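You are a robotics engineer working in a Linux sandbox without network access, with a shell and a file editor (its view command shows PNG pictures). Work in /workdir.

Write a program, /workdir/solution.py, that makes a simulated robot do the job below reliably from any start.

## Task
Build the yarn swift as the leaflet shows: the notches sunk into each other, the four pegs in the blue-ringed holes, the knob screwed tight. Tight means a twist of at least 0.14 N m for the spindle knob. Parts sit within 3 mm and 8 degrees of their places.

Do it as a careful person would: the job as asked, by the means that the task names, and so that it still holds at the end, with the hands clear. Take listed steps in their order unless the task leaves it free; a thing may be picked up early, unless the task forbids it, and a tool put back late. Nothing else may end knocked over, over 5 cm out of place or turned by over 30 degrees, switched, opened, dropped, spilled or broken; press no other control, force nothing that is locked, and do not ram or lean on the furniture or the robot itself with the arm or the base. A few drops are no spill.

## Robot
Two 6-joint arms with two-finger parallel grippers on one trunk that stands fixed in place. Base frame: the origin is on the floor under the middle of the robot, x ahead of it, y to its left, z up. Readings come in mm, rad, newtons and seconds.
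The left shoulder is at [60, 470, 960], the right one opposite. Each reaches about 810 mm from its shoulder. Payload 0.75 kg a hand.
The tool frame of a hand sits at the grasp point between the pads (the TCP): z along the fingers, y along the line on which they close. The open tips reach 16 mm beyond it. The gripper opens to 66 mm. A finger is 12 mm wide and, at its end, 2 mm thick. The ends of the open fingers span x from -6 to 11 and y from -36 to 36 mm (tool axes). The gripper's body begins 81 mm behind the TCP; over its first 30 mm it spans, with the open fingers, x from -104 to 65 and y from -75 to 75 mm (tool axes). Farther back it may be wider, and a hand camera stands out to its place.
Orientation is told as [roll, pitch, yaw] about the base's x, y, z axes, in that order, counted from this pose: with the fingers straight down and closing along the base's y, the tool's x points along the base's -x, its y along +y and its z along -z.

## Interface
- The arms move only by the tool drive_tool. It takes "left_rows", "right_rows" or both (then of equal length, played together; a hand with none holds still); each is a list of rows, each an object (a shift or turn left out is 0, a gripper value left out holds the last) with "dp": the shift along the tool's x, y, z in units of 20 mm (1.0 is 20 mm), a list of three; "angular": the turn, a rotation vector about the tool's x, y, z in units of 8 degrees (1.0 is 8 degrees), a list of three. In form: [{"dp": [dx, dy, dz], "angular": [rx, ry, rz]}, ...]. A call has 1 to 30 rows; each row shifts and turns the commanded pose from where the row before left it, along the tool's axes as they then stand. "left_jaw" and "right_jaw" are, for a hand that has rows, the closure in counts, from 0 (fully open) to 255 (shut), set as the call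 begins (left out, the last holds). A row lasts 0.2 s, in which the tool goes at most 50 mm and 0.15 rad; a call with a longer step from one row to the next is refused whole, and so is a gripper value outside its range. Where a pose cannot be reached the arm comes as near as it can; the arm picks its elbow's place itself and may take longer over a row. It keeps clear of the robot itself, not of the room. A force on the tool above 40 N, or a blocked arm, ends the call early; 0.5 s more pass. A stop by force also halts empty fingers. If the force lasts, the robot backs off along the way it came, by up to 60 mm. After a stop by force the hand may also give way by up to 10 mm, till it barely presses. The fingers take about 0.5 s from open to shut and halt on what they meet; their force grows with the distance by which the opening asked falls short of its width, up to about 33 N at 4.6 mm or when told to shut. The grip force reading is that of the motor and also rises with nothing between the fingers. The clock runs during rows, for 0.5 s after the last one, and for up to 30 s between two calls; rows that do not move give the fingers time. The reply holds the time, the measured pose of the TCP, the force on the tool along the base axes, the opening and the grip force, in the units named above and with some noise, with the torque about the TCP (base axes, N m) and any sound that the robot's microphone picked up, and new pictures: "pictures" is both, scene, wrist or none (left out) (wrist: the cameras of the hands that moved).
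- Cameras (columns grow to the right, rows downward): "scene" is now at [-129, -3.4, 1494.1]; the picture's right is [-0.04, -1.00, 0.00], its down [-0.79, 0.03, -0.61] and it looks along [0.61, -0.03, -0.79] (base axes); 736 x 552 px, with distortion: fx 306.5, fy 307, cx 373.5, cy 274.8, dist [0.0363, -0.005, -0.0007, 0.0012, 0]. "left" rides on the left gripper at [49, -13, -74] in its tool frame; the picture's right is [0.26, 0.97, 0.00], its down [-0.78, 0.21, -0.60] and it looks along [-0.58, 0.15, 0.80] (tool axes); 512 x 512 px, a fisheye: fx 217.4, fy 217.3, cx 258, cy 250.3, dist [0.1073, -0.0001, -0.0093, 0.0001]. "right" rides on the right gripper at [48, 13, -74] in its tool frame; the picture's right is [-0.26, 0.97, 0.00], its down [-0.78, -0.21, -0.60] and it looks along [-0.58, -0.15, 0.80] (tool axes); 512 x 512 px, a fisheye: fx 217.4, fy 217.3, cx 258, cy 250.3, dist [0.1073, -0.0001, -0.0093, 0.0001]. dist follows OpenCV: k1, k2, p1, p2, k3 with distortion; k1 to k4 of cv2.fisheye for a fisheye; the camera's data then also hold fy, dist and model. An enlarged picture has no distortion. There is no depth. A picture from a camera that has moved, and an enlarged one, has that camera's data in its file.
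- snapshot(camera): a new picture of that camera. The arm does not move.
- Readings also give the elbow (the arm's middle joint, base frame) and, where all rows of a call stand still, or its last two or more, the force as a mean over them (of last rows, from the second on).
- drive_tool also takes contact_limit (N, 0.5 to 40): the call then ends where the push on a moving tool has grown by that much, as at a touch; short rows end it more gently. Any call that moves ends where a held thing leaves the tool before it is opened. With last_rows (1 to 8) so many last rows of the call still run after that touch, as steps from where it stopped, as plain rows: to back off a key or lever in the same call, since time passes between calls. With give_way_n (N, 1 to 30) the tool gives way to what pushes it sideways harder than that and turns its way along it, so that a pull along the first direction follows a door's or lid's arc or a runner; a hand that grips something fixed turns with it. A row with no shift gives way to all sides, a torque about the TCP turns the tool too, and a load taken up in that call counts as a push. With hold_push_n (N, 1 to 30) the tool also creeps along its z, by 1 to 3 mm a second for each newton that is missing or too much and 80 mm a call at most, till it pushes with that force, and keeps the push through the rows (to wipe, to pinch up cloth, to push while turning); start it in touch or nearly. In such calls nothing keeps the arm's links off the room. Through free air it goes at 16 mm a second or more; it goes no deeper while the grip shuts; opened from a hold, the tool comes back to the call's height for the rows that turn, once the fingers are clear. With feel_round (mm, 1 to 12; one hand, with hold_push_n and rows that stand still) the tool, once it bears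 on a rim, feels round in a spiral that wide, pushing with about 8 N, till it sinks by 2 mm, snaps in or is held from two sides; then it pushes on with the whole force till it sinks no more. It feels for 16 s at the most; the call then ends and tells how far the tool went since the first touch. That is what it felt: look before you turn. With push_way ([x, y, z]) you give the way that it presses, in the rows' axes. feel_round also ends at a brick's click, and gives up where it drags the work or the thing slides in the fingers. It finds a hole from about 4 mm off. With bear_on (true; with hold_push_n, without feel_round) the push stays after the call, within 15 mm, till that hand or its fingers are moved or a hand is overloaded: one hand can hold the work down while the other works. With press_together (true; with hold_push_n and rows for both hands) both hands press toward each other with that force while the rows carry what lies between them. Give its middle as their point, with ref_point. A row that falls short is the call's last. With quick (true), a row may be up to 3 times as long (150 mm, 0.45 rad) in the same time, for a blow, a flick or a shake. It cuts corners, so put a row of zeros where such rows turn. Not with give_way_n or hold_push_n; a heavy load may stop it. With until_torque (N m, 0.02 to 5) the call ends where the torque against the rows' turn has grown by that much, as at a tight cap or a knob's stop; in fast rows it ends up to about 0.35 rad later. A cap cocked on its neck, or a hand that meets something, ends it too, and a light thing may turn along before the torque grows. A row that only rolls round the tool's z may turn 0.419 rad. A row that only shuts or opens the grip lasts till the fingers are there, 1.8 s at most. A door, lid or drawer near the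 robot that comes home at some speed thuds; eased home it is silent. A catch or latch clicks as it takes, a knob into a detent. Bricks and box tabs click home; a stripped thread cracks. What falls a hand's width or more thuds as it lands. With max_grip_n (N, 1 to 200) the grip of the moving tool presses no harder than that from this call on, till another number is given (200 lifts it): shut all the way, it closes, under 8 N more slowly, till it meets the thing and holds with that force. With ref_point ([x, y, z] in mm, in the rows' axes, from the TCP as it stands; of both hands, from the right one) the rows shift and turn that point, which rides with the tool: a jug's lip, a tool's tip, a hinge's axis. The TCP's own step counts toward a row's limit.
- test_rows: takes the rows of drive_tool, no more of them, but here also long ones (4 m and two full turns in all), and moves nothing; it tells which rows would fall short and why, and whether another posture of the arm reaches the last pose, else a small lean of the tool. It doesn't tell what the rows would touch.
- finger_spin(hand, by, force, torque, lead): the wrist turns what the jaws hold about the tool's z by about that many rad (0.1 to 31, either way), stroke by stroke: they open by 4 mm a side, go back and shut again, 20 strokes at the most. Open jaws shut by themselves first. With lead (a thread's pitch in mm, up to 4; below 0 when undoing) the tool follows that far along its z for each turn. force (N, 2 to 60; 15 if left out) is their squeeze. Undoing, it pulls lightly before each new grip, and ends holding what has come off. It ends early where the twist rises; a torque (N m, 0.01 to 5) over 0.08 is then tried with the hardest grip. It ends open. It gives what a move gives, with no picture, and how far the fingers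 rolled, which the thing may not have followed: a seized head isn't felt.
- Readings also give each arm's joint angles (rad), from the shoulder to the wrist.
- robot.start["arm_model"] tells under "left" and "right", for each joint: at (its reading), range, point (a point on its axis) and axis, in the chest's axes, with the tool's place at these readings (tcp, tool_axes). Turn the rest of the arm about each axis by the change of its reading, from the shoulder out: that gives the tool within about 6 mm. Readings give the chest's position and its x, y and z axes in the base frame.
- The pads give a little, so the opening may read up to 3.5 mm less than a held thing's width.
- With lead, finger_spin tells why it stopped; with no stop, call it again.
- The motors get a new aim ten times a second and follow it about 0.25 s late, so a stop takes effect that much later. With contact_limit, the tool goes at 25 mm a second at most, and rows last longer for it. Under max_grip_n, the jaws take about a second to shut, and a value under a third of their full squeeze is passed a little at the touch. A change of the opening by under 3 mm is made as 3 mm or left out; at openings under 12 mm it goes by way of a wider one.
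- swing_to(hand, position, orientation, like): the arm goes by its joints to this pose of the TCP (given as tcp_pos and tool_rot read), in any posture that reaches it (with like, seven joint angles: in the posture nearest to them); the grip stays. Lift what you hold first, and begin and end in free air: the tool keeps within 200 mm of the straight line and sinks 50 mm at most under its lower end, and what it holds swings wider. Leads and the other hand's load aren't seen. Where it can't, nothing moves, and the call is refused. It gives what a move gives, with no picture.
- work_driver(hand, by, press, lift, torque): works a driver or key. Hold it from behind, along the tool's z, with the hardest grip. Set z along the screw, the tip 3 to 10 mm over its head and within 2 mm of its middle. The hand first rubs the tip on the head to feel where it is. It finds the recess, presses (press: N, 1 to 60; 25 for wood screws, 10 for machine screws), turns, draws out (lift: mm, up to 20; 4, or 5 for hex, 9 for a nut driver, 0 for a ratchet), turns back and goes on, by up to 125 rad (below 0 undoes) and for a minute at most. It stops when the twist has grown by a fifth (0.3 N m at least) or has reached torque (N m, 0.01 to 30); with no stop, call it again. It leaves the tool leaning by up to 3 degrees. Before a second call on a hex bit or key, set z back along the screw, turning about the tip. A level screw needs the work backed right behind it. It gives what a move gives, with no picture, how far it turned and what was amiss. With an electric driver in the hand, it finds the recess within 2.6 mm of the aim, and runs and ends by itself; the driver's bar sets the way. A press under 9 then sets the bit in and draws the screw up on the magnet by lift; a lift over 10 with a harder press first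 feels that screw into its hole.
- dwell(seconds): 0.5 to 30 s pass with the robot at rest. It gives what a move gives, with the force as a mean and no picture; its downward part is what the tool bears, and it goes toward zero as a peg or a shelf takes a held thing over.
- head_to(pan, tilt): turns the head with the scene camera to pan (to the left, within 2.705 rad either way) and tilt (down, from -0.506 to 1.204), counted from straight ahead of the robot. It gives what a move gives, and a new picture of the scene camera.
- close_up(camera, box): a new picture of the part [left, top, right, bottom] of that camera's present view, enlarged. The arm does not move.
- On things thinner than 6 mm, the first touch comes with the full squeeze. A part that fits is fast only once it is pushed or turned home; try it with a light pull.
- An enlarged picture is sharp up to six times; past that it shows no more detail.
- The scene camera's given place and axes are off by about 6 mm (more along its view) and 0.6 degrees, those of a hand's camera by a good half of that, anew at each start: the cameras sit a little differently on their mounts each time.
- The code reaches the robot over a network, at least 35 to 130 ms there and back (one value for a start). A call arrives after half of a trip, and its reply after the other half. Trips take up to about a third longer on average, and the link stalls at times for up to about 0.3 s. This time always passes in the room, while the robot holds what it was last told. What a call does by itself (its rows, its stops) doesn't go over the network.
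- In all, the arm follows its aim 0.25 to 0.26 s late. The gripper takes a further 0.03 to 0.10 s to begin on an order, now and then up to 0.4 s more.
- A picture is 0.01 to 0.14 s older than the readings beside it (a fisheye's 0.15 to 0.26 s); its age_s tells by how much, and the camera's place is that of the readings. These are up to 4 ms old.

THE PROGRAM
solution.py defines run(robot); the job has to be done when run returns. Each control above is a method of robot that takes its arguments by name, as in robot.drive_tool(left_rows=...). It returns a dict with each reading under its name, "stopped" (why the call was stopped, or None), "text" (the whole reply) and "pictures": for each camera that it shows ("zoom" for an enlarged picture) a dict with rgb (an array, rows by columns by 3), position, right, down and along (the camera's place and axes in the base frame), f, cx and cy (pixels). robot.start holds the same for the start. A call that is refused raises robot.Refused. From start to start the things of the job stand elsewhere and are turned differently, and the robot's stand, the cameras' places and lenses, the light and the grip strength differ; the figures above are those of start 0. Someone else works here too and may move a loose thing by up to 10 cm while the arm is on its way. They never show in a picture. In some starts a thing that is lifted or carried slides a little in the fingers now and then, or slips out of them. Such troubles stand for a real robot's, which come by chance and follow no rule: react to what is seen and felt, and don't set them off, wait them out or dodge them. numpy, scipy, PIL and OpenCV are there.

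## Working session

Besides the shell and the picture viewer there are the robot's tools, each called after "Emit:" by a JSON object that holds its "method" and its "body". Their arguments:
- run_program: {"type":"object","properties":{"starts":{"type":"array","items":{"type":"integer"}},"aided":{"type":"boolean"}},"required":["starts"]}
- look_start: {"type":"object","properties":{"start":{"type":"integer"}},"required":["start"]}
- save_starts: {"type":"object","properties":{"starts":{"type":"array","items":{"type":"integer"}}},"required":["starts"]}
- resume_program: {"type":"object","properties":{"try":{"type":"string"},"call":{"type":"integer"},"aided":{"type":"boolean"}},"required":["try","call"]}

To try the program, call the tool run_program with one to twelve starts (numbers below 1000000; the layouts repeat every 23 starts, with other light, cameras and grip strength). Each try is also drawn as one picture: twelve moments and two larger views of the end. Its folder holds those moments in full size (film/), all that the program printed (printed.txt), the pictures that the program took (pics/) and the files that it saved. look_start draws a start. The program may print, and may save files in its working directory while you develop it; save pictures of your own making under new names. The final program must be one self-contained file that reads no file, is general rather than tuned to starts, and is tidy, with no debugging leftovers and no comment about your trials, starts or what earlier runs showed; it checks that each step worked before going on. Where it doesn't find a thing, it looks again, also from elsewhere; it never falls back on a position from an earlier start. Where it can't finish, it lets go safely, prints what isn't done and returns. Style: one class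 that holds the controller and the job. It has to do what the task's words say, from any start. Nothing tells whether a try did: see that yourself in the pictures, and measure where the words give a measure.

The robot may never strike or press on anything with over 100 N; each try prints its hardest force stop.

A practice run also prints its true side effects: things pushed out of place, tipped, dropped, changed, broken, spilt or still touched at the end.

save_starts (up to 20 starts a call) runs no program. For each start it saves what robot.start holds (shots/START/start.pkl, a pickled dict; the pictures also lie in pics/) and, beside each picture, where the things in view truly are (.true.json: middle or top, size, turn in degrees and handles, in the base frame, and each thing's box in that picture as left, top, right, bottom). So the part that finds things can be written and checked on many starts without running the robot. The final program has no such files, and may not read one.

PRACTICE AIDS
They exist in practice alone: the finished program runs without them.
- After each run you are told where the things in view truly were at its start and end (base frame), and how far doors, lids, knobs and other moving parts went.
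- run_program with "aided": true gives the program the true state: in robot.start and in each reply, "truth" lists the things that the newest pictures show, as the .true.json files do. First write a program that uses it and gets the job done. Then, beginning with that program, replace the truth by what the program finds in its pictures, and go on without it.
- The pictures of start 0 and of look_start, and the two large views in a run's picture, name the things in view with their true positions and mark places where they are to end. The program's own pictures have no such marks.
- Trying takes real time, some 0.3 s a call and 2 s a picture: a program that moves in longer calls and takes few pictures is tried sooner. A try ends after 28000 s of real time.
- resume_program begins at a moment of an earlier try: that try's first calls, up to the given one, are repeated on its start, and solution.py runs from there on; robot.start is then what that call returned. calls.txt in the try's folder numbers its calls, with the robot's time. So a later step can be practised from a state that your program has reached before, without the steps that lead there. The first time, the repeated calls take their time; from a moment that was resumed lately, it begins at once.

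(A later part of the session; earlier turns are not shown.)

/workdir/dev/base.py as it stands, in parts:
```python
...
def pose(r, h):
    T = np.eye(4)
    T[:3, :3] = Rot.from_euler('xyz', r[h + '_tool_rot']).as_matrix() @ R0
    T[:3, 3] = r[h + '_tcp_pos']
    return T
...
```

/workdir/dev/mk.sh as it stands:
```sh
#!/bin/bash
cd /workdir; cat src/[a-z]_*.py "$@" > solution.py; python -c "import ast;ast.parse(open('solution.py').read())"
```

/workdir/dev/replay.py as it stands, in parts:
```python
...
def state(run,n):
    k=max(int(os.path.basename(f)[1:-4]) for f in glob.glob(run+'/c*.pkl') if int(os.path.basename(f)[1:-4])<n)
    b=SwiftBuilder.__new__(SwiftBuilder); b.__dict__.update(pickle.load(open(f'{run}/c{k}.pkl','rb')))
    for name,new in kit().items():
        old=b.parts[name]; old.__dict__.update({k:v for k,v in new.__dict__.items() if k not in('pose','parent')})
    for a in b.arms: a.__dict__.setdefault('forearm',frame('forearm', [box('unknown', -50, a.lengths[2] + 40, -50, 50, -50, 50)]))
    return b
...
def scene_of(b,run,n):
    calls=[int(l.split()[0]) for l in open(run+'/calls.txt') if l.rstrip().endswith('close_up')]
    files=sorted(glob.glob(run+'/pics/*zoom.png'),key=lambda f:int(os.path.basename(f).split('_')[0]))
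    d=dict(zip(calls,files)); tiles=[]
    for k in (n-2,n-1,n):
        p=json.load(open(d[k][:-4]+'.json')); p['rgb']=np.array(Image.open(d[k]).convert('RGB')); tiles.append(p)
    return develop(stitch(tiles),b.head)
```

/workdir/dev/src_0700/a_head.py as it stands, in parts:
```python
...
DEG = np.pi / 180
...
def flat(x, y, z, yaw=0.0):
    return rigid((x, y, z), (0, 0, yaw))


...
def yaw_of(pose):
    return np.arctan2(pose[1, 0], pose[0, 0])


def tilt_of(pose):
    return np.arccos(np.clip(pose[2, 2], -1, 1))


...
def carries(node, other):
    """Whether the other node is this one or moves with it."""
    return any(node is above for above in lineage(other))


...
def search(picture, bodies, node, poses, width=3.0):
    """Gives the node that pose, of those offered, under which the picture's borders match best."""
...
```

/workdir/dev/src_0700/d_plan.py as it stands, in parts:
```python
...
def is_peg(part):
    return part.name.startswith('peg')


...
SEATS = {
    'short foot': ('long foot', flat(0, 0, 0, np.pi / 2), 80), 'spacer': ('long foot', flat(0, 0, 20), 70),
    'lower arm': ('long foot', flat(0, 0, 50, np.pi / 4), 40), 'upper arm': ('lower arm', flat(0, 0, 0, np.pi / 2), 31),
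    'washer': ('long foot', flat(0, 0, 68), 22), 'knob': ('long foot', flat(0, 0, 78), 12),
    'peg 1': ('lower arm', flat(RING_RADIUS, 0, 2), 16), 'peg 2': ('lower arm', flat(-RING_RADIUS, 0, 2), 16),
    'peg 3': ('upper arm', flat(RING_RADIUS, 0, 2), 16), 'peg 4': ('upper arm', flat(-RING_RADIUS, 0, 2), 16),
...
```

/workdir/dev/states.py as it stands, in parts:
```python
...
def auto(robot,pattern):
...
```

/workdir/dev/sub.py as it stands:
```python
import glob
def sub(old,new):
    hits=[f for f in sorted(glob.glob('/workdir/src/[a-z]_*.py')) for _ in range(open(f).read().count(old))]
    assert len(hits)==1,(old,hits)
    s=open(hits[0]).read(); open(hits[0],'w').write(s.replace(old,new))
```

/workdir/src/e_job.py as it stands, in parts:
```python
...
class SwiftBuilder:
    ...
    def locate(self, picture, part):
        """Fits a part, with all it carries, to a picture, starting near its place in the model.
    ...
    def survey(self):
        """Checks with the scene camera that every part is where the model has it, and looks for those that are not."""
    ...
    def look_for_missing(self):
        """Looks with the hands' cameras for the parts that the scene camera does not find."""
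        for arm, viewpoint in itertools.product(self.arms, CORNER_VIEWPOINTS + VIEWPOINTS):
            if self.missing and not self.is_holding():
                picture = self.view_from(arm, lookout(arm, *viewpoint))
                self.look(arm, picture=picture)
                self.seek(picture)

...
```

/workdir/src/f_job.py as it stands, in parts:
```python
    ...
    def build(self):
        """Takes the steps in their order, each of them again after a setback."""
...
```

```bash
cd /workdir/dev && cat > t41.py <<'EOF'
from replay import *
for run in sorted(sum((glob.glob(f'../runs/{p}_*') for p in sys.argv[1:]),[])):
    L=open(run+'/out.txt').read()
    m=re.findall(r'\[(\d+)\] STEP final check',L)
    if not m: continue
    n0=int(m[-1]); n=min(int(k) for k in re.findall(r'\[(\d+)\] SURVEY',L) if int(k)>n0)
    b=state(run,n0+1); b.__dict__.setdefault('misses',[])
    try: pic=scene_of(b,run,n)
    except Exception as e: print(run,e); continue
    b.scene_picture=lambda:pic
    b.survey(); out=[]
    for p in filter(is_stick,b.parts.values()):
        seat=SEATS[p.name][1]; p.pose=flat(*seat[:3,3],yaw_of(p.pose))
        s,c=b.locate(pic,p); out.append(f'{s:.2f}/{c:.0f} {tilt_of(p.pose)/DEG:.1f} {p.pose[2,3]-seat[2,3]:+.1f}')
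    print(run[8:],' | '.join(out),flush=True)
EOF
python t41.py 090 088 084 2>&1 | tail -40
```

```text
084_start196 1.00/39 0.5 +0.4 | 0.72/29 0.7 +0.5 | 0.86/50 0.6 +0.0 | 0.98/57 1.1 +0.9 | 1.00/55 0.4 +1.0
084_start197 1.00/38 0.4 +0.1 | 0.96/53 0.9 +0.6 | 1.00/36 0.9 +0.7 | 1.00/46 0.3 +0.7 | 0.98/57 1.2 +0.9
084_start198 1.00/36 0.5 -0.2 | 1.00/53 0.9 +0.7 | 1.00/28 0.6 -0.7 | 1.00/51 0.4 +0.4 | 1.00/26 1.4 +0.6
084_start199 1.00/38 0.1 +0.1 | 0.97/35 0.4 +0.3 | 1.00/32 0.6 +0.5 | 0.98/52 1.1 +0.7 | 1.00/26 0.6 -0.6
084_start200 1.00/39 0.3 +0.1 | 1.00/37 0.5 +0.9 | 1.00/48 0.2 -0.5 | 1.00/37 0.7 +0.1 | 0.98/50 0.6 +0.6
084_start201 1.00/32 0.2 +0.3 | 0.98/53 0.8 +0.7 | 0.96/54 0.2 +0.3 | 0.98/49 0.3 +0.3 | 1.00/32 0.3 +0.3
084_start202 1.00/41 0.5 +0.7 | 0.96/55 0.2 +0.2 | 0.93/29 0.6 +0.9 | 1.00/54 0.3 +0.3 | 1.00/52 0.3 +0.3
084_start203 1.00/28 0.4 +0.6 | 0.93/41 1.3 -1.6 | 1.00/33 0.6 +0.3 | 0.94/51 0.7 +0.5 | 0.98/48 0.3 +0.3
084_start204 0.89/37 5.4 -1.8 | 1.00/55 0.7 +1.0 | 1.00/25 0.7 +0.2 | 0.96/50 0.7 +0.5 | 1.00/19 0.8 -1.1
084_start205 1.00/42 0.7 +0.9 | 0.96/51 0.2 -0.1 | 0.98/49 2.1 -3.4 | 0.96/47 0.7 -0.6 | 1.00/41 0.6 +0.5
084_start206 1.00/24 0.3 -0.3 | 0.98/46 0.8 +0.4 | 1.00/38 0.8 +0.6 | 0.98/49 0.5 -0.6 | 1.00/24 1.1 -1.4
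084_start207 1.00/15 0.3 +0.4 | 1.00/54 1.2 +0.8 | 0.00/0 0.0 +0.0 | 1.00/38 1.0 +0.3 | 0.98/51 0.9 +0.5
088_start1001 1.00/42 0.6 +0.9 | 0.86/28 0.0 +0.1 | 0.93/46 0.2 -0.1 | 1.00/53 0.7 +0.2 | 1.00/53 0.5 +1.0
088_start1002 1.00/40 0.4 +0.3 | 0.96/54 1.1 +0.8 | 1.00/36 1.0 +0.7 | 1.00/41 0.4 +0.7 | 0.98/51 0.7 +1.5
088_start1003 1.00/40 0.2 +0.4 | 0.98/53 1.6 +1.5 | 1.00/43 0.2 +0.1 | 0.98/50 0.5 +0.5 | 1.00/29 0.4 +0.4
088_start1004 1.00/37 0.1 -0.1 | 1.00/52 0.5 +0.2 | 1.00/29 0.6 +1.0 | 0.98/58 1.3 +0.6 | 1.00/23 0.4 -0.6
088_start1005 1.00/39 0.5 +0.5 | 1.00/30 1.0 +0.9 | 1.00/55 1.1 +0.1 | 0.98/57 0.6 +0.3 | 1.00/29 0.6 -0.5
088_start1006 1.00/33 0.2 -0.5 | 0.97/29 1.5 +0.7 | 1.00/48 0.5 +0.1 | 1.00/34 0.6 +0.0 | 0.94/53 0.7 +0.4
088_start1008 1.00/38 0.5 +0.4 | 0.90/52 3.2 +1.5 | 0.88/25 0.4 -0.3 | 1.00/51 0.4 +0.3 | 1.00/55 0.8 +0.8
088_start1009 1.00/15 0.6 +0.1 | 0.96/57 1.3 +1.3 | 0.94/18 0.1 +0.5 | 0.98/47 0.8 -0.5 | 1.00/25 0.5 -0.5
088_start1010 0.86/36 6.3 -2.0 | 1.00/55 0.7 +0.5 | 0.00/0 0.0 +0.0 | 0.98/51 1.2 +0.5 | 1.00/27 0.5 +0.5
088_start1011 1.00/24 0.4 +0.4 | 0.96/53 0.8 +0.4 | 1.00/36 0.9 -0.5 | 1.00/27 0.7 +0.2 | 0.98/56 1.4 +0.8
088_start1012 1.00/16 0.3 -0.4 | 0.00/0 0.0 +0.0 | 0.98/50 0.8 +0.7 | 1.00/36 0.6 +0.4 | 0.98/54 0.4 +0.4
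090_start1013 1.00/38 0.2 +0.0 | 0.98/52 0.5 +0.1 | 1.00/39 0.8 +0.8 | 0.98/51 0.3 +0.3 | 1.00/26 0.7 +0.3
090_start1014 1.00/39 0.4 +0.3 | 0.96/51 0.4 +0.3 | 1.00/29 0.9 +0.5 | 0.98/52 0.6 +0.9 | 1.00/44 0.7 +0.7
090_start1015 1.00/37 0.1 +0.3 | 1.00/26 0.4 +0.8 | 0.94/34 3.2 -1.1 | 0.96/51 0.6 +0.4 | 1.00/28 0.5 +0.2
090_start1016 0.80/12 0.3 -0.2 | 0.00/0 0.0 +0.0 | 1.00/50 0.6 -0.2 | 1.00/39 0.4 +0.4 | 0.96/55 1.1 +0.5
090_start1017 1.00/37 0.2 -0.1 | 0.98/53 1.7 +0.7 | 1.00/27 0.9 +0.8 | 1.00/29 0.7 +0.1 | 0.95/44 1.3 -0.8
090_start1018 1.00/40 0.6 +0.6 | 0.93/42 0.9 -1.0 | 0.95/37 0.6 +1.3 | 1.00/47 0.7 -0.5 | 1.00/56 0.4 +0.2
090_start1019 1.00/43 0.2 +0.2 | 0.98/56 1.5 +0.3 | 1.00/28 0.6 +0.9 | 0.98/50 1.0 +0.7 | 1.00/39 0.5 +0.8
090_start1020 1.00/29 0.2 +0.1 | 1.00/52 0.5 +1.1 | 1.00/18 0.7 +0.5 | 0.97/32 0.4 +0.0 | 0.96/50 0.3 +0.6
090_start1021 1.00/38 0.3 +0.7 | 1.00/25 1.4 +0.4 | 1.00/48 0.4 +0.4 | 1.00/54 0.6 +0.3 | 0.98/54 0.9 +0.9
090_start1022 1.00/40 0.2 -0.4 | 0.97/29 0.6 +0.3 | 0.98/55 0.2 +0.6 | 0.96/54 0.4 +1.0 | 0.96/54 0.6 +0.4
090_start1023 1.00/42 0.2 +0.5 | 0.98/49 0.6 -1.7 | 1.00/25 0.5 +0.3 | 1.00/51 0.3 +0.3 | 1.00/41 0.7 +0.7
090_start1030 1.00/44 0.3 +0.6 | 0.98/52 0.2 +0.3 | 1.00/30 0.4 +0.5 | 1.00/40 5.2 +2.4 | 1.00/55 0.5 +0.6
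```

```bash
cd /workdir && ls runs/088_start1010 runs/088_start1010/film | grep -v '^[oc][0-9]' | tr '\n' ' '; cat runs/088_start1010/printed.txt | tail; tail -14 runs/088_start1010/out.txt | cut -c1-200; tail -14 runs/084_start204/out.txt | cut -c1-200
```

```text
runs/088_start1010: calls.txt eye454.pkl film film.png out.txt pics printed.txt s010.jpg s114.jpg s460.jpg solution.py  runs/088_start1010/film: 00_0s.png 01_49s.png 02_78s.png 03_128s.png 04_168s.png 05_239s.png 06_289s.png 07_405s.png 08_509s.png 09_704s.png 10_835s.png 11_908s.png short foot: the short foot has slipped out of the fingers
The swift is built.
[450]   gap  F [-1 -1 -2] gap 25.3
[451]   move [1.3 -0.6 -0.9 0.2 -0.1 -0.3] F [0 1 -3] gap 25.3
[452] look right hand [-0.1 0.0 -0.2 -0.0 -0.1 0.0] | long foot 0.88 [-0.2 -0.2 -0.0 0.0 0.0 0.0] | lower arm 0.00 [0.0 -0.0 0.0 -0.0 0.1 -0.1] 
[452]   locate post long foot [1.00 54.00] [0.4 -0.1 0.2 0.5 0.2 0.0] at [267 -158 744]
[453]   move [0.6 1.5 0.3 -0.0 0.3 0.1] F [-0 -0 -3] gap 25.3
[454] look right hand [0.0 0.0 -0.0 0.0 -0.0 0.0] | long foot 0.85 [-0.0 -0.2 -0.0 0.0 0.0 0.2] | lower arm 0.00 [-0.0 0.0 0.0 -0.1 0.0 -0.1] 
[454] EYE 0.0 model yaw -128.4
[454] STEP final check t 896.8
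[456] travel [-0.4 2.0 1.0 0.1 -0.2 0.0] F [2 -2 1] gap 25.3
[460]   locate long foot None [0.98 261.00] [-0.3 0.8 -0.0 0.0 0.0 -0.1] at [382 -16 740]
[460]   locate lower arm long foot [0.98 547.00] [0.4 -0.1 0.1 -0.3 -0.3 0.1] at [382 -16 790]
[460] TURNS [-0.3 0.8 -0.0 0.0 0.0 -0.1] -132.8
[460] SURVEY missing set() cpu 67
[460] END [] t 907.5 cpu 67 arms -133.0
[400]   gap  F [-1 0 -1] gap 25.5
[401]   move [0.7 -1.0 2.3 0.1 -0.2 -0.1] F [-1 2 -2] gap 25.5
[402] look right hand [0.1 0.1 -0.0 -0.0 0.0 0.0] | long foot 0.84 [-1.2 -0.3 0.0 -0.0 0.0 0.0] | lower arm 0.96 [-0.1 0.0 -0.0 0.1 0.0 -0.3] 
[402]   locate post long foot [1.00 61.00] [-0.1 -0.3 -0.2 0.2 -0.2 -0.0] at [292 -159 744]
[403]   move [-0.8 -0.4 0.9 0.3 0.2 0.1] F [-0 0 -1] gap 25.5
[404] look right hand [-0.0 0.0 0.0 0.0 0.0 -0.0] | long foot 0.75 [0.0 0.3 0.0 -0.0 -0.0 0.1] | lower arm 0.95 [0.0 -0.1 0.1 0.1 -0.0 -0.2] 
[404] EYE 0.0 model yaw -126.0
[404] STEP final check t 767.1
[406] travel [-0.2 -0.2 1.7 -0.0 -0.2 -0.0] F [2 -1 0] gap 25.5
[410]   locate long foot None [0.98 255.00] [0.4 -0.7 -0.0 0.0 0.0 0.0] at [399 -12 740]
[410]   locate lower arm long foot [0.94 555.00] [-0.3 -0.1 0.0 -0.5 0.2 -0.2] at [399 -12 790]
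[410] TURNS [0.4 -0.7 -0.0 0.0 0.0 0.0] -133.9
[410] SURVEY missing set() cpu 54
[410] END [] t 777.0 cpu 54 arms -133.6
```

```bash
cd /workdir/dev && cat > /tmp/e1.py <<'EOF'
from sub import sub
sub('''        """With the hands clear, sees that the pegs and the post still stand in their holes."""
        self.survey()
        self.look_for_missing()
        for part in filter(is_stick, self.parts.values()):
            if part.name in self.missing or not carries(self.foot, part):
''','''        """With the hands clear, sees that the pegs and the post still stand upright in their holes."""
        self.survey()
        self.look_for_missing()
        for part in filter(is_stick, self.parts.values()):
            if part.name in self.missing or not carries(self.foot, part) or is_peg(part) and tilt_of(part.pose) > 2.5 * DEG:
''')
EOF
PYTHONPATH=$PYTHONPATH:. python /tmp/e1.py; cat x13.py; cat states.py
```

```text
def run(robot):
    b=auto(robot,'088*')
    b.recover(); b.do(b.next_step())
    b.leave()
import glob,re
def auto(robot,pattern):
    t=robot.start['t']; best=[]
    for f in glob.glob(f'/workdir/runs/{pattern}/calls.txt'):
        d=os.path.dirname(f)
        for l in open(f):
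            w=l.split()
            if w and w[0].isdigit() and os.path.exists(f'{d}/c{w[0]}.pkl') and abs(float(w[1])-t)<2.5:
                s=pickle.load(open(f'{d}/c{w[0]}.pkl','rb'))
                best.append((abs(float(w[1])-t)*0.01+sum(np.abs(a.joints-solve(a,read_pose(robot.start,a.side))).sum() for a in s['arms']),os.path.basename(d),int(w[0])))
    return resume(robot,*min(best)[1:])
```

```bash
cd /workdir/dev && cat > t42.py <<'EOF'
from replay import *
for run in sorted(sum((glob.glob(f'../runs/{p}_*') for p in sys.argv[1:]),[])):
    L=open(run+'/out.txt').read()
    m=re.findall(r'\[(\d+)\] STEP final check',L)
    if not m: continue
    n0=int(m[-1]); n=min(int(k) for k in re.findall(r'\[(\d+)\] SURVEY',L) if int(k)>n0)
    b=state(run,n0+1); b.__dict__.setdefault('misses',[])
    try: pic=scene_of(b,run,n)
    except Exception as e: print(run,e); continue
    b.scene_picture=lambda:pic
    b.survey()
    print(run[8:],' | '.join(f'{tilt_of(p.pose)/DEG:.1f}' for p in filter(is_stick,b.parts.values())),flush=True)
EOF
python t42.py 090 088 084 081 2>&1 | awk '{m=0; for(i=2;i<=NF;i++) if ($i+0>m) m=$i+0; if (m>0.5) print}'
```

```text
081_start190 0.1 | 0.7 | 0.1 | 0.2 | 0.2
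084_start206 0.0 | 0.6 | 0.2 | 0.3 | 0.1
088_start1002 0.1 | 0.6 | 0.5 | 0.1 | 0.1
088_start1003 0.0 | 0.6 | 0.1 | 0.1 | 0.1
088_start1005 0.1 | 0.3 | 0.7 | 0.3 | 0.5
088_start1006 0.1 | 0.6 | 0.2 | 0.4 | 0.2
088_start1009 0.3 | 0.6 | 0.5 | 0.3 | 0.5
088_start1011 0.2 | 0.4 | 0.6 | 0.4 | 0.2
090_start1018 0.1 | 0.7 | 0.3 | 0.4 | 0.2
090_start1019 0.1 | 0.9 | 0.1 | 0.3 | 0.3
090_start1023 0.0 | 0.6 | 0.2 | 0.1 | 0.3
090_start1030 0.1 | 0.2 | 0.2 | 5.2 | 0.3
```

```bash
cd /workdir && cat > dev/x13.py <<'EOF'
def run(robot):
    b=auto(robot,'090_start1030')
    b.build()
EOF
dev/mk.sh dev/exp.py dev/states.py dev/x13.py
```

```text
(no output)
```

Emit:
{"method": "resume_program", "body": {"try": "090_start1030", "call": 451}}

```text
start 1030: the program ran to its end; ended at 903 s after 31 calls; force stops 0; side effects: none; picture: runs/091_start1030/film.png
truly, at the start (base frame, mm): long swift foot middle [532.0, -5.0, 785.0], turned 95.0 degrees; short swift foot middle [630.0, 17.0, 750.0], turned -106.0 degrees; tall spacer middle [614.0, -215.0, 755.0], turned 17.0 degrees; lower swift arm middle [599.0, 450.0, 749.0], turned 18.0 degrees; upper swift arm middle [538.0, 264.0, 749.0], turned 20.0 degrees; nylon washer middle [375.0, -158.0, 745.0], turned 136.0 degrees; skein peg middle [560.0, -279.0, 802.0], turned -75.0 degrees; skein peg middle [571.0, -321.0, 802.0], turned -75.0 degrees; skein peg middle [582.0, -362.0, 802.0], turned -75.0 degrees; skein peg middle [593.0, -404.0, 802.0], turned -75.0 degrees; yarn guide post middle [604.0, -446.0, 810.0], turned -75.0 degrees; spindle knob middle [486.0, -224.0, 751.0], turned 23.0 degrees
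truly, at the end (base frame, mm): long swift foot middle [423.0, -47.0, 785.0], turned -20.0 degrees; short swift foot middle [385.0, -33.0, 750.0], turned -111.0 degrees; tall spacer middle [385.0, -33.0, 775.0], turned 175.0 degrees; lower swift arm middle [385.0, -33.0, 799.0], turned 23.0 degrees; upper swift arm middle [385.0, -32.0, 799.0], turned 113.0 degrees; nylon washer middle [385.0, -33.0, 813.0], turned 171.0 degrees; skein peg middle [486.0, 10.0, 847.0], turned 22.0 degrees; skein peg middle [284.0, -75.0, 847.0], turned -70.0 degrees; skein peg middle [342.0, 69.0, 846.0], turned -23.0 degrees; skein peg middle [428.0, -133.0, 847.0], turned 111.0 degrees; yarn guide post middle [557.0, -95.0, 806.0], turned -20.0 degrees; spindle knob middle [386.0, -33.0, 830.0], turned 128.0 degrees
final check: the peg 3 has left its place
The swift is built.
```

```bash
cd /workdir && dev/mk.sh && python - <<'EOF'
import ast,re,collections
src=open('solution.py').read(); t=ast.parse(src)
names=collections.Counter(n.id for n in ast.walk(t) if isinstance(n,ast.Name) and isinstance(n.ctx,ast.Load))
attrs=collections.Counter(n.attr for n in ast.walk(t) if isinstance(n,ast.Attribute) and isinstance(n.ctx,ast.Load))
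for n in t.body:
    if isinstance(n,ast.FunctionDef) and not names[n.name]: print('unused fn',n.name)
    if isinstance(n,ast.Assign):
        for x in ast.walk(n):
            if isinstance(x,ast.Name) and isinstance(x.ctx,ast.Store) and not names[x.id]: print('unused const',x.id)
    if isinstance(n,ast.ClassDef):
        for m in n.body:
            if isinstance(m,ast.FunctionDef) and not attrs[m.name]: print('unused method',m.name)
    if isinstance(n,(ast.Import,ast.ImportFrom)):
        for a in n.names:
            if not names[(a.asname or a.name).split('.')[0]]: print('unused import',a.name)
for f in ast.walk(t):
    if isinstance(f,ast.FunctionDef):
        loads={x.id for x in ast.walk(f) if isinstance(x,ast.Name) and isinstance(x.ctx,ast.Load)}
        st={x.id for x in ast.walk(f) if isinstance(x,ast.Name) and isinstance(x.ctx,ast.Store)}|{a.arg for a in f.args.args}
        u=st-loads-{'_','self'}
        if u: print(f.name,u)
print(max(map(len,src.split('\n'))), len(src.split('\n')))
print([l for l in src.split('\n') if '#' in l])
print([l for l in src.split('\n') if re.search(r'print\(|open\(|pickle|import',l)])
EOF
sed -n 1,60p src/a_head.py
```

```text
unused method __init__
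unused fn run
133 2110
['# Look of each material against the table: log red/green, log blue/green, log green.', '# ---------------------------------------------------------------- rigid motions', '# ---------------------------------------------------------------- shapes', '# ---------------------------------------------------------------- rays and pictures', '# ---------------------------------------------------------------- arms', '# How far each joint trails its command: its droop and its friction, and how both grow with its load.', '# How far the arm may differ from its readings: joint zeros, joint sag, base, tool, and a local rest.', '# ---------------------------------------------------------------- finding things', '# ---------------------------------------------------------------- room to move', "# What the swift takes up, in the long foot's axes: its feet, and its arms with the pegs.", '# The steps of the leaflet: what each part sits on, where, and how far above its seat it first meets it.', '# ---------------------------------------------------------------- the job', '# Where to aim, try after try, when a part catches: x and y at a hole, the yaw in degrees at a notch.', '# From where the left hand looks over the table: x, y, heading and lean in degrees. The right hand mirrors it.', '    # ------------------------------------------------------------ moving', '    # ------------------------------------------------------------ seeing', '    # ------------------------------------------------------------ planning', '    # ------------------------------------------------------------ handling', '    # ------------------------------------------------------------ the steps']
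['import itertools', 'from types import SimpleNamespace', 'import cv2', 'import numpy as np', 'from scipy.linalg import block_diag', 'from scipy.spatial.transform import Rotation', "        print('The eye of the post may stand a little askew.')", "                print(f'{step}: {setback}')", "                print(f'The {arm.side} hand is not clear: {setback}')", "        print('Not done: ' + ', '.join(undone) if undone else 'The swift is built.')"]
"""Builds the yarn swift of the leaflet with two soft arms and three cameras.

Lengths are in mm, angles in rad, poses are 4 x 4 matrices.
"""
import itertools
from types import SimpleNamespace

import cv2
import numpy as np
from scipy.linalg import block_diag
from scipy.spatial.transform import Rotation

DEG = np.pi / 180
UP = np.array([0.0, 0.0, 1.0])
TOOL_DOWN = np.diag([-1.0, 1.0, -1.0])
JOINTS = [0, 1, 3, 4, 5, 6]
SIDES = {'left': 1, 'right': -1}
TABLE = 740.0

# Look of each material against the table: log red/green, log blue/green, log green.
LOOKS = {
    'table': (0.0, 0.0, 0.0), 'walnut': (0.54, -0.07, -0.35), 'beech': (0.35, -0.12, 0.48),
    'cherry': (0.77, -0.24, -0.05), 'blue': (0.1, 0.55, -0.1), 'nylon': (0.24, 0.16, 0.65),
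    'black': (0.24, 0.12, -0.88), 'red': (1.52, -0.03, -1.03), 'peg': (0.42, -0.25, 0.13),
    'block': (0.59, -0.31, -0.14), 'hole': (0.55, -0.2, -1.25), 'head': (0.0, 0.0, 0.0),
    'finger': (0.26, 0.16, -1.1), 'unknown': (0.0, 0.0, 0.0),
}
MATERIAL = {name: number for number, name in enumerate(LOOKS)}
LOOK = np.array(list(LOOKS.values()))


# ---------------------------------------------------------------- rigid motions

def rigid(shift=(0, 0, 0), turn=(0, 0, 0)):
    pose = np.eye(4)
    pose[:3, :3] = cv2.Rodrigues(np.array(turn, float))[0]
    pose[:3, 3] = shift
    return pose


def flat(x, y, z, yaw=0.0):
    return rigid((x, y, z), (0, 0, yaw))


def inverse(pose):
    result = np.eye(4)
    result[:3, :3] = pose[:3, :3].T
    result[:3, 3] = -pose[:3, :3].T @ pose[:3, 3]
    return result


def carry(pose, points):
    return np.asarray(points, float) @ pose[:3, :3].T + pose[:3, 3]


def turn_of(matrix):
    return Rotation.from_matrix(matrix[:3, :3]).as_rotvec()


def twist_of(pose):
```

```bash
cd /workdir && sed -n 250,478p src/a_head.py
```

```text
            first = near < depth[rows]
            depth[rows[first]], material[rows[first]], owner[rows[first]] = near[first], solid.material, number
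        rows = rows[owner[rows] == number]
        hits = start + ways[rows] * depth[rows, None]
        for paint, x, z, radius in body.discs:
            inside = (np.abs(hits[:, 2] - z) < 0.01) & (np.hypot(hits[:, 0] - x, hits[:, 1]) < radius)
            material[rows[inside]] = MATERIAL[paint]
    return depth, material, owner


def outline_samples(body, eye):
    """Points and steps along every line that can bound the body, seen from eye (body axes)."""
    samples = [body.edges]
    for solid in body.solids:
        cosine = (solid.radius + solid.slope * eye[2]) / np.hypot(*eye[:2]) if solid.kind == 'rod' else 1
        if abs(cosine) < 1:
            for angle in np.arctan2(eye[1], eye[0]) + np.arccos(cosine) * np.array([1, -1]):
                out = np.array([np.cos(angle), np.sin(angle), 0])
                samples.append(line_samples(*((solid.radius + solid.slope * z) * out + z * UP for z in solid.corners[:, 2])))
    return np.vstack(samples)


def project(picture, points):
    """Pixels of points given in the camera's axes, and whether they are in the picture."""
    x, y, z = points[..., 0], points[..., 1], points[..., 2]
    if picture.get('model') == 'fisheye':
        off = np.hypot(x, y) + 1e-9
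        angle = np.arctan2(off, z)
        scale = angle * np.polyval(np.r_[picture['dist'][::-1], 1], angle ** 2) / off
        u, v, seen = x * scale, y * scale, angle < 62 * DEG
    else:
        seen = z > 1
        u, v = x / np.maximum(z, 1), y / np.maximum(z, 1)
        if picture.get('model') == 'radial':
            k1, k2, p1, p2, k3 = picture['dist']
            square = np.minimum(u * u + v * v, 4)
            scale = 1 + square * (k1 + square * (k2 + square * k3))
            u, v = (u * scale + 2 * p1 * u * v + p2 * (square + 2 * u * u),
                    v * scale + p1 * (square + 2 * v * v) + 2 * p2 * u * v)
    u, v = picture['f'] * u + picture['cx'], picture.get('fy', picture['f']) * v + picture['cy']
    height, width = picture['rgb'].shape[:2]
    return np.stack([u, v], -1), seen & (u > 3) & (u < width - 4) & (v > 3) & (v < height - 4)


def given_pose(picture):
    pose = np.eye(4)
    axes = np.array([picture['right'], picture['down'], picture['along']], float).T
    pose[:3, :3], pose[:3, 3] = Rotation.from_matrix(axes).as_matrix(), picture['position']
    return pose


def sample(image, pixels):
    grid = np.asarray(pixels, np.float32).reshape(-1, 2)
    padded = np.resize(grid, ((len(grid) // 1024 + 1) * 1024, 2)).reshape(-1, 1024, 2)
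    values = cv2.remap(image, padded, None, cv2.INTER_LINEAR, borderMode=cv2.BORDER_REPLICATE)
    return values.reshape(padded.size // 2, -1)[:len(grid)].reshape(*np.shape(pixels)[:-1], *image.shape[2:])


def table_colour(rgb):
    pixels = rgb[::3, ::3].reshape(-1, 3).astype(float)
    green = (pixels[:, 1] > 1.1 * pixels[:, 0] + 4) & (pixels[:, 1] > 1.02 * pixels[:, 2])
    return np.median(pixels[green], 0) if green.mean() > 0.02 else np.array([85.0, 120.0, 100.0])


def looks_of(balanced):
    logs = np.log(balanced + 0.08) - np.log(1.08)
    return np.stack([logs[..., 0] - logs[..., 1], logs[..., 2] - logs[..., 1], logs[..., 1]], -1)


def develop(picture, camera):
    """Ties a picture to its camera's node and balances its colours on the table."""
    balanced = (picture['rgb'] / table_colour(picture['rgb'])).astype(np.float32)
    return dict(picture, camera=camera, balanced=balanced)


def expected_edges(picture, bodies, spacing=4.0, narrow=0.0):
    """The borders between materials that the model expects in a picture.

    A border's probe picks out its change of look; a head's border has none, as any change will do.
    Left out are the lower borders of side faces under narrow pixels wide: their upper borders outshine them."""
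    eye_pose = world(picture['camera'])
    eye, back = eye_pose[:3, 3], inverse(eye_pose)
    found = []
    for number, body in enumerate(bodies):
        pose = world(body)
        local = outline_samples(body, carry(inverse(pose), eye))
        points, steps = carry(pose, local[:, :3]), local[:, 3:] @ pose[:3, :3].T
        pixels, seen = project(picture, carry(back, points))
        length = np.linalg.norm(project(picture, carry(back, points + steps))[0] - pixels, axis=1)
        keep = seen & (np.diff(np.cumsum(length * seen) // spacing, prepend=0) > 0)
        found.append(np.column_stack([local[keep, :3], points[keep], steps[keep], np.full(keep.sum(), number)]))
    found = np.vstack(found)
    points, owner = found[:, 3:6], found[:, 9].astype(int)
    distance = np.linalg.norm(points - eye, axis=1)
    across = unit(np.cross(found[:, 6:9], points - eye)) * 0.05
    rays = unit(np.vstack([points - across, points + across]) - eye)
    depth, material, hit = (v.reshape(2, -1) for v in trace(bodies, eye, rays))
    blind = (material == MATERIAL['head']).any(0)
    keep = (material[0] != material[1]) & np.where(blind, hit[0] != hit[1], (material != MATERIAL['unknown']).all(0))
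    keep &= ((hit == owner) & (np.abs(depth - distance) < 1.5)).any(0) & (depth > distance - 1.5).all(0)
    pixels = project(picture, carry(back, points[keep]))[0]
    along = unit(project(picture, carry(back, (points + 0.1 * found[:, 6:9])[keep]))[0] - pixels)
    normal = along[:, ::-1] * (1, -1)
    beside = project(picture, carry(back, (points + across)[keep]))[0] - pixels
    normal *= np.sign((normal * beside).sum(1))[:, None]
    before, after = material[:, keep]
    contrast = LOOK[after] - LOOK[before]
    weighted = contrast * (1, 0.7, 0.2)
    size = (weighted * contrast).sum(1)
    probe = weighted / np.maximum(size, 1e-6)[:, None]
    for shaded, lit, sign in ((after, before, -1), (before, after, 1)):
        probe[(shaded == MATERIAL['hole']) & (lit != MATERIAL['red'])] = (0, 0, sign)
    probe[blind[keep]] = 0
    above = found[keep, :3]
    above[:, 2] = np.maximum(above[:, 2], np.array([body.top for body in bodies])[owner[keep]])
    above = placed(SimpleNamespace(local=above, owner=owner[keep]), bodies)
    side = np.abs(((project(picture, carry(back, above))[0] - pixels) * normal).sum(1))
    useful = ((size > 0.03) | blind[keep]) & ((side < 0.7) | (side > narrow))
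    return SimpleNamespace(local=found[keep, :3][useful], owner=owner[keep][useful], pixels=pixels[useful],
                           normal=normal[useful], probe=probe[useful])


def measure_edges(picture, edges, reach):
    """For each expected border: how far along its normal it lies in the picture, and how clear it is."""
    steps = np.arange(-reach - 3, reach + 3.1, 0.5)
    along = edges.normal[:, None, ::-1] * (1, -1)
    line = edges.pixels[:, None] + steps[:, None] * edges.normal[:, None]
    colour = sum(sample(picture['balanced'], line + k * along) for k in (-1, 0, 1)) / 3
    look = looks_of(colour)
    change = look[:, 9:-3] - look[:, 3:-9]
    rise = np.where(edges.probe.any(1)[:, None], (change * edges.probe[:, None]).sum(2),
                    np.linalg.norm(change * (2, 2, 1), axis=2))
    best = (rise * np.exp(-0.5 * (steps[6:-6] / (1.2 * reach)) ** 2)).argmax(1)
    rows = np.arange(len(best))[:, None]
    window = colour[rows, best[:, None] + np.arange(13)]
    change = window[:, 10] - window[:, 2]
    share = (window * change[:, None]).sum(2)
    slope = np.maximum(np.diff(share, axis=1)[:, 2:10], 0) ** 2 + 1e-12
    fine = (slope * np.arange(-1.75, 1.8, 0.5)).sum(1) / slope.sum(1)
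    return steps[6 + best] + fine, rise[rows[:, 0], best]


def placed(edges, bodies):
    poses = np.array([world(body) for body in bodies])[edges.owner]
    return np.einsum('nij,nj->ni', poses[:, :3, :3], edges.local) + poses[:, :3, 3]


def fit(pictures, bodies, free, reaches=(8, 4, 2), priors=None):
    """Moves the nodes in free, [(node, covariance in its own axes)], till the model matches the pictures.

    Returns per body how many borders were expected and how many were found where they belong,
    and the covariance of the nodes' poses."""
    root = block_diag(*(np.linalg.cholesky(doubt + 1e-14 * np.eye(6)) for _, doubt in free))
    priors = priors or [node.pose.copy() for node, _ in free]
    for reach in reaches:
        views = []
        for picture in pictures:
            edges = expected_edges(picture, bodies, narrow=reach + 6)
            offset, clarity = measure_edges(picture, edges, reach)
            views.append((picture, edges, offset, clarity > 0.2))
        for scale in (reach, reach / 2, max(reach / 4, 0.6), max(reach / 4, 0.6)):
            matrix = np.eye(len(root))
            vector = -np.linalg.solve(root, np.concatenate([twist_of(inverse(prior) @ node.pose)
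                                                            for prior, (node, _) in zip(priors, free)]))
            counts = np.zeros((len(bodies), 2))
            for picture, edges, offset, clear in views:
                points, back = placed(edges, bodies), inverse(world(picture['camera']))
                shifted = points + np.vstack([np.zeros(3), 0.01 * np.eye(3)])[:, None]
                across = ((project(picture, carry(back, shifted))[0] - edges.pixels) * edges.normal).sum(2)
                miss, gradient = offset - across[0], (across[1:] - across[0]).T / 0.01
                columns = []
                for node, _ in free:
                    follows = np.array([carries(node, body) for body in bodies], float) - carries(node, picture['camera'])
                    pose = world(node)
                    turned = gradient @ pose[:3, :3] * follows[edges.owner, None]
                    columns += [turned, np.cross(carry(inverse(pose), points), turned)]
                jacobian = np.hstack(columns) @ root
                weight = clear / (1 + (miss / scale) ** 2) ** 2 / scale ** 2 * 0.36
                matrix += jacobian.T @ (jacobian * weight[:, None])
                vector += jacobian.T @ (weight * miss)
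                np.add.at(counts, edges.owner, np.column_stack([np.ones(len(miss)), clear & (np.abs(miss) < 1.3)]))
            step = root @ np.linalg.solve(matrix, vector)
            for (node, _), change in zip(free, step.reshape(-1, 6)):
                node.pose = node.pose @ rigid(change[:3], change[3:])
    tally = {body.name: count for body, count in zip(bodies, counts)}
    return tally, root @ np.linalg.solve(matrix, root.T)


def search(picture, bodies, node, poses, width=3.0):
    """Gives the node that pose, of those offered, under which the picture's borders match best."""
    edges = expected_edges(picture, bodies, 7.0)
    points, start = placed(edges, bodies), world(node)
    is_camera = carries(node, picture['camera'])
    follows = np.array([carries(node, body) != is_camera for body in bodies])[edges.owner]
    if not follows.any():
        return
    points, normal, probe = points[follows], edges.normal[follows] * width, edges.probe[follows]
    changes = world(node.parent) @ np.array(poses) @ inverse(start)
    changes = inverse(world(picture['camera'])) @ (np.linalg.inv(changes) if is_camera else changes)
    look = cv2.GaussianBlur(looks_of(picture['balanced']).astype(np.float32), (0, 0), width / 2)
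    scores = []
    for batch in np.array_split(changes, len(changes) * len(points) // 200000 + 1):
        pixels, seen = project(picture, np.einsum('kij,nj->kni', batch[:, :3, :3], points) + batch[:, None, :3, 3])
        rise = ((sample(look, pixels + normal) - sample(look, pixels - normal)) * probe).sum(2)
        scores.append((np.clip(rise, -0.6, 0.6) * seen).mean(1))
    node.pose = np.array(poses[np.concatenate(scores).argmax()])


def doubt_of(across, height, tilt, yaw):
    return np.diag(np.array([across, across, height, tilt, tilt, yaw], float) ** 2)


def is_perched(part):
    """Whether a loose part rests on something other than the table alone."""
    half = (part.high - part.low)[np.abs(part.pose[2, :3]).argmax()] / 2
    return carry(part.pose, (part.low + part.high) / 2)[2] - half > TABLE + 2.5


def sliding(part, across):
    """The covariance, in its own axes, of a loose part that may have slid this far."""
    back = np.kron(np.eye(2), part.pose[:3, :3].T)
    height, tilt = (3, 0.03) if is_perched(part) else (0.05, 0.001)
    return back @ doubt_of(across, height, tilt, across / 130) @ back.T


def spread(pose, *ranges):
    """Poses around this one, on a grid of (reach, step) for each of its own six coordinates."""
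    axes = [np.arange(-round(r[0] / r[1]), round(r[0] / r[1]) + 1) * r[1] if r else [0] for r in ranges]
    return [pose @ rigid(change[:3], change[3:]) for change in itertools.product(*axes)]
```

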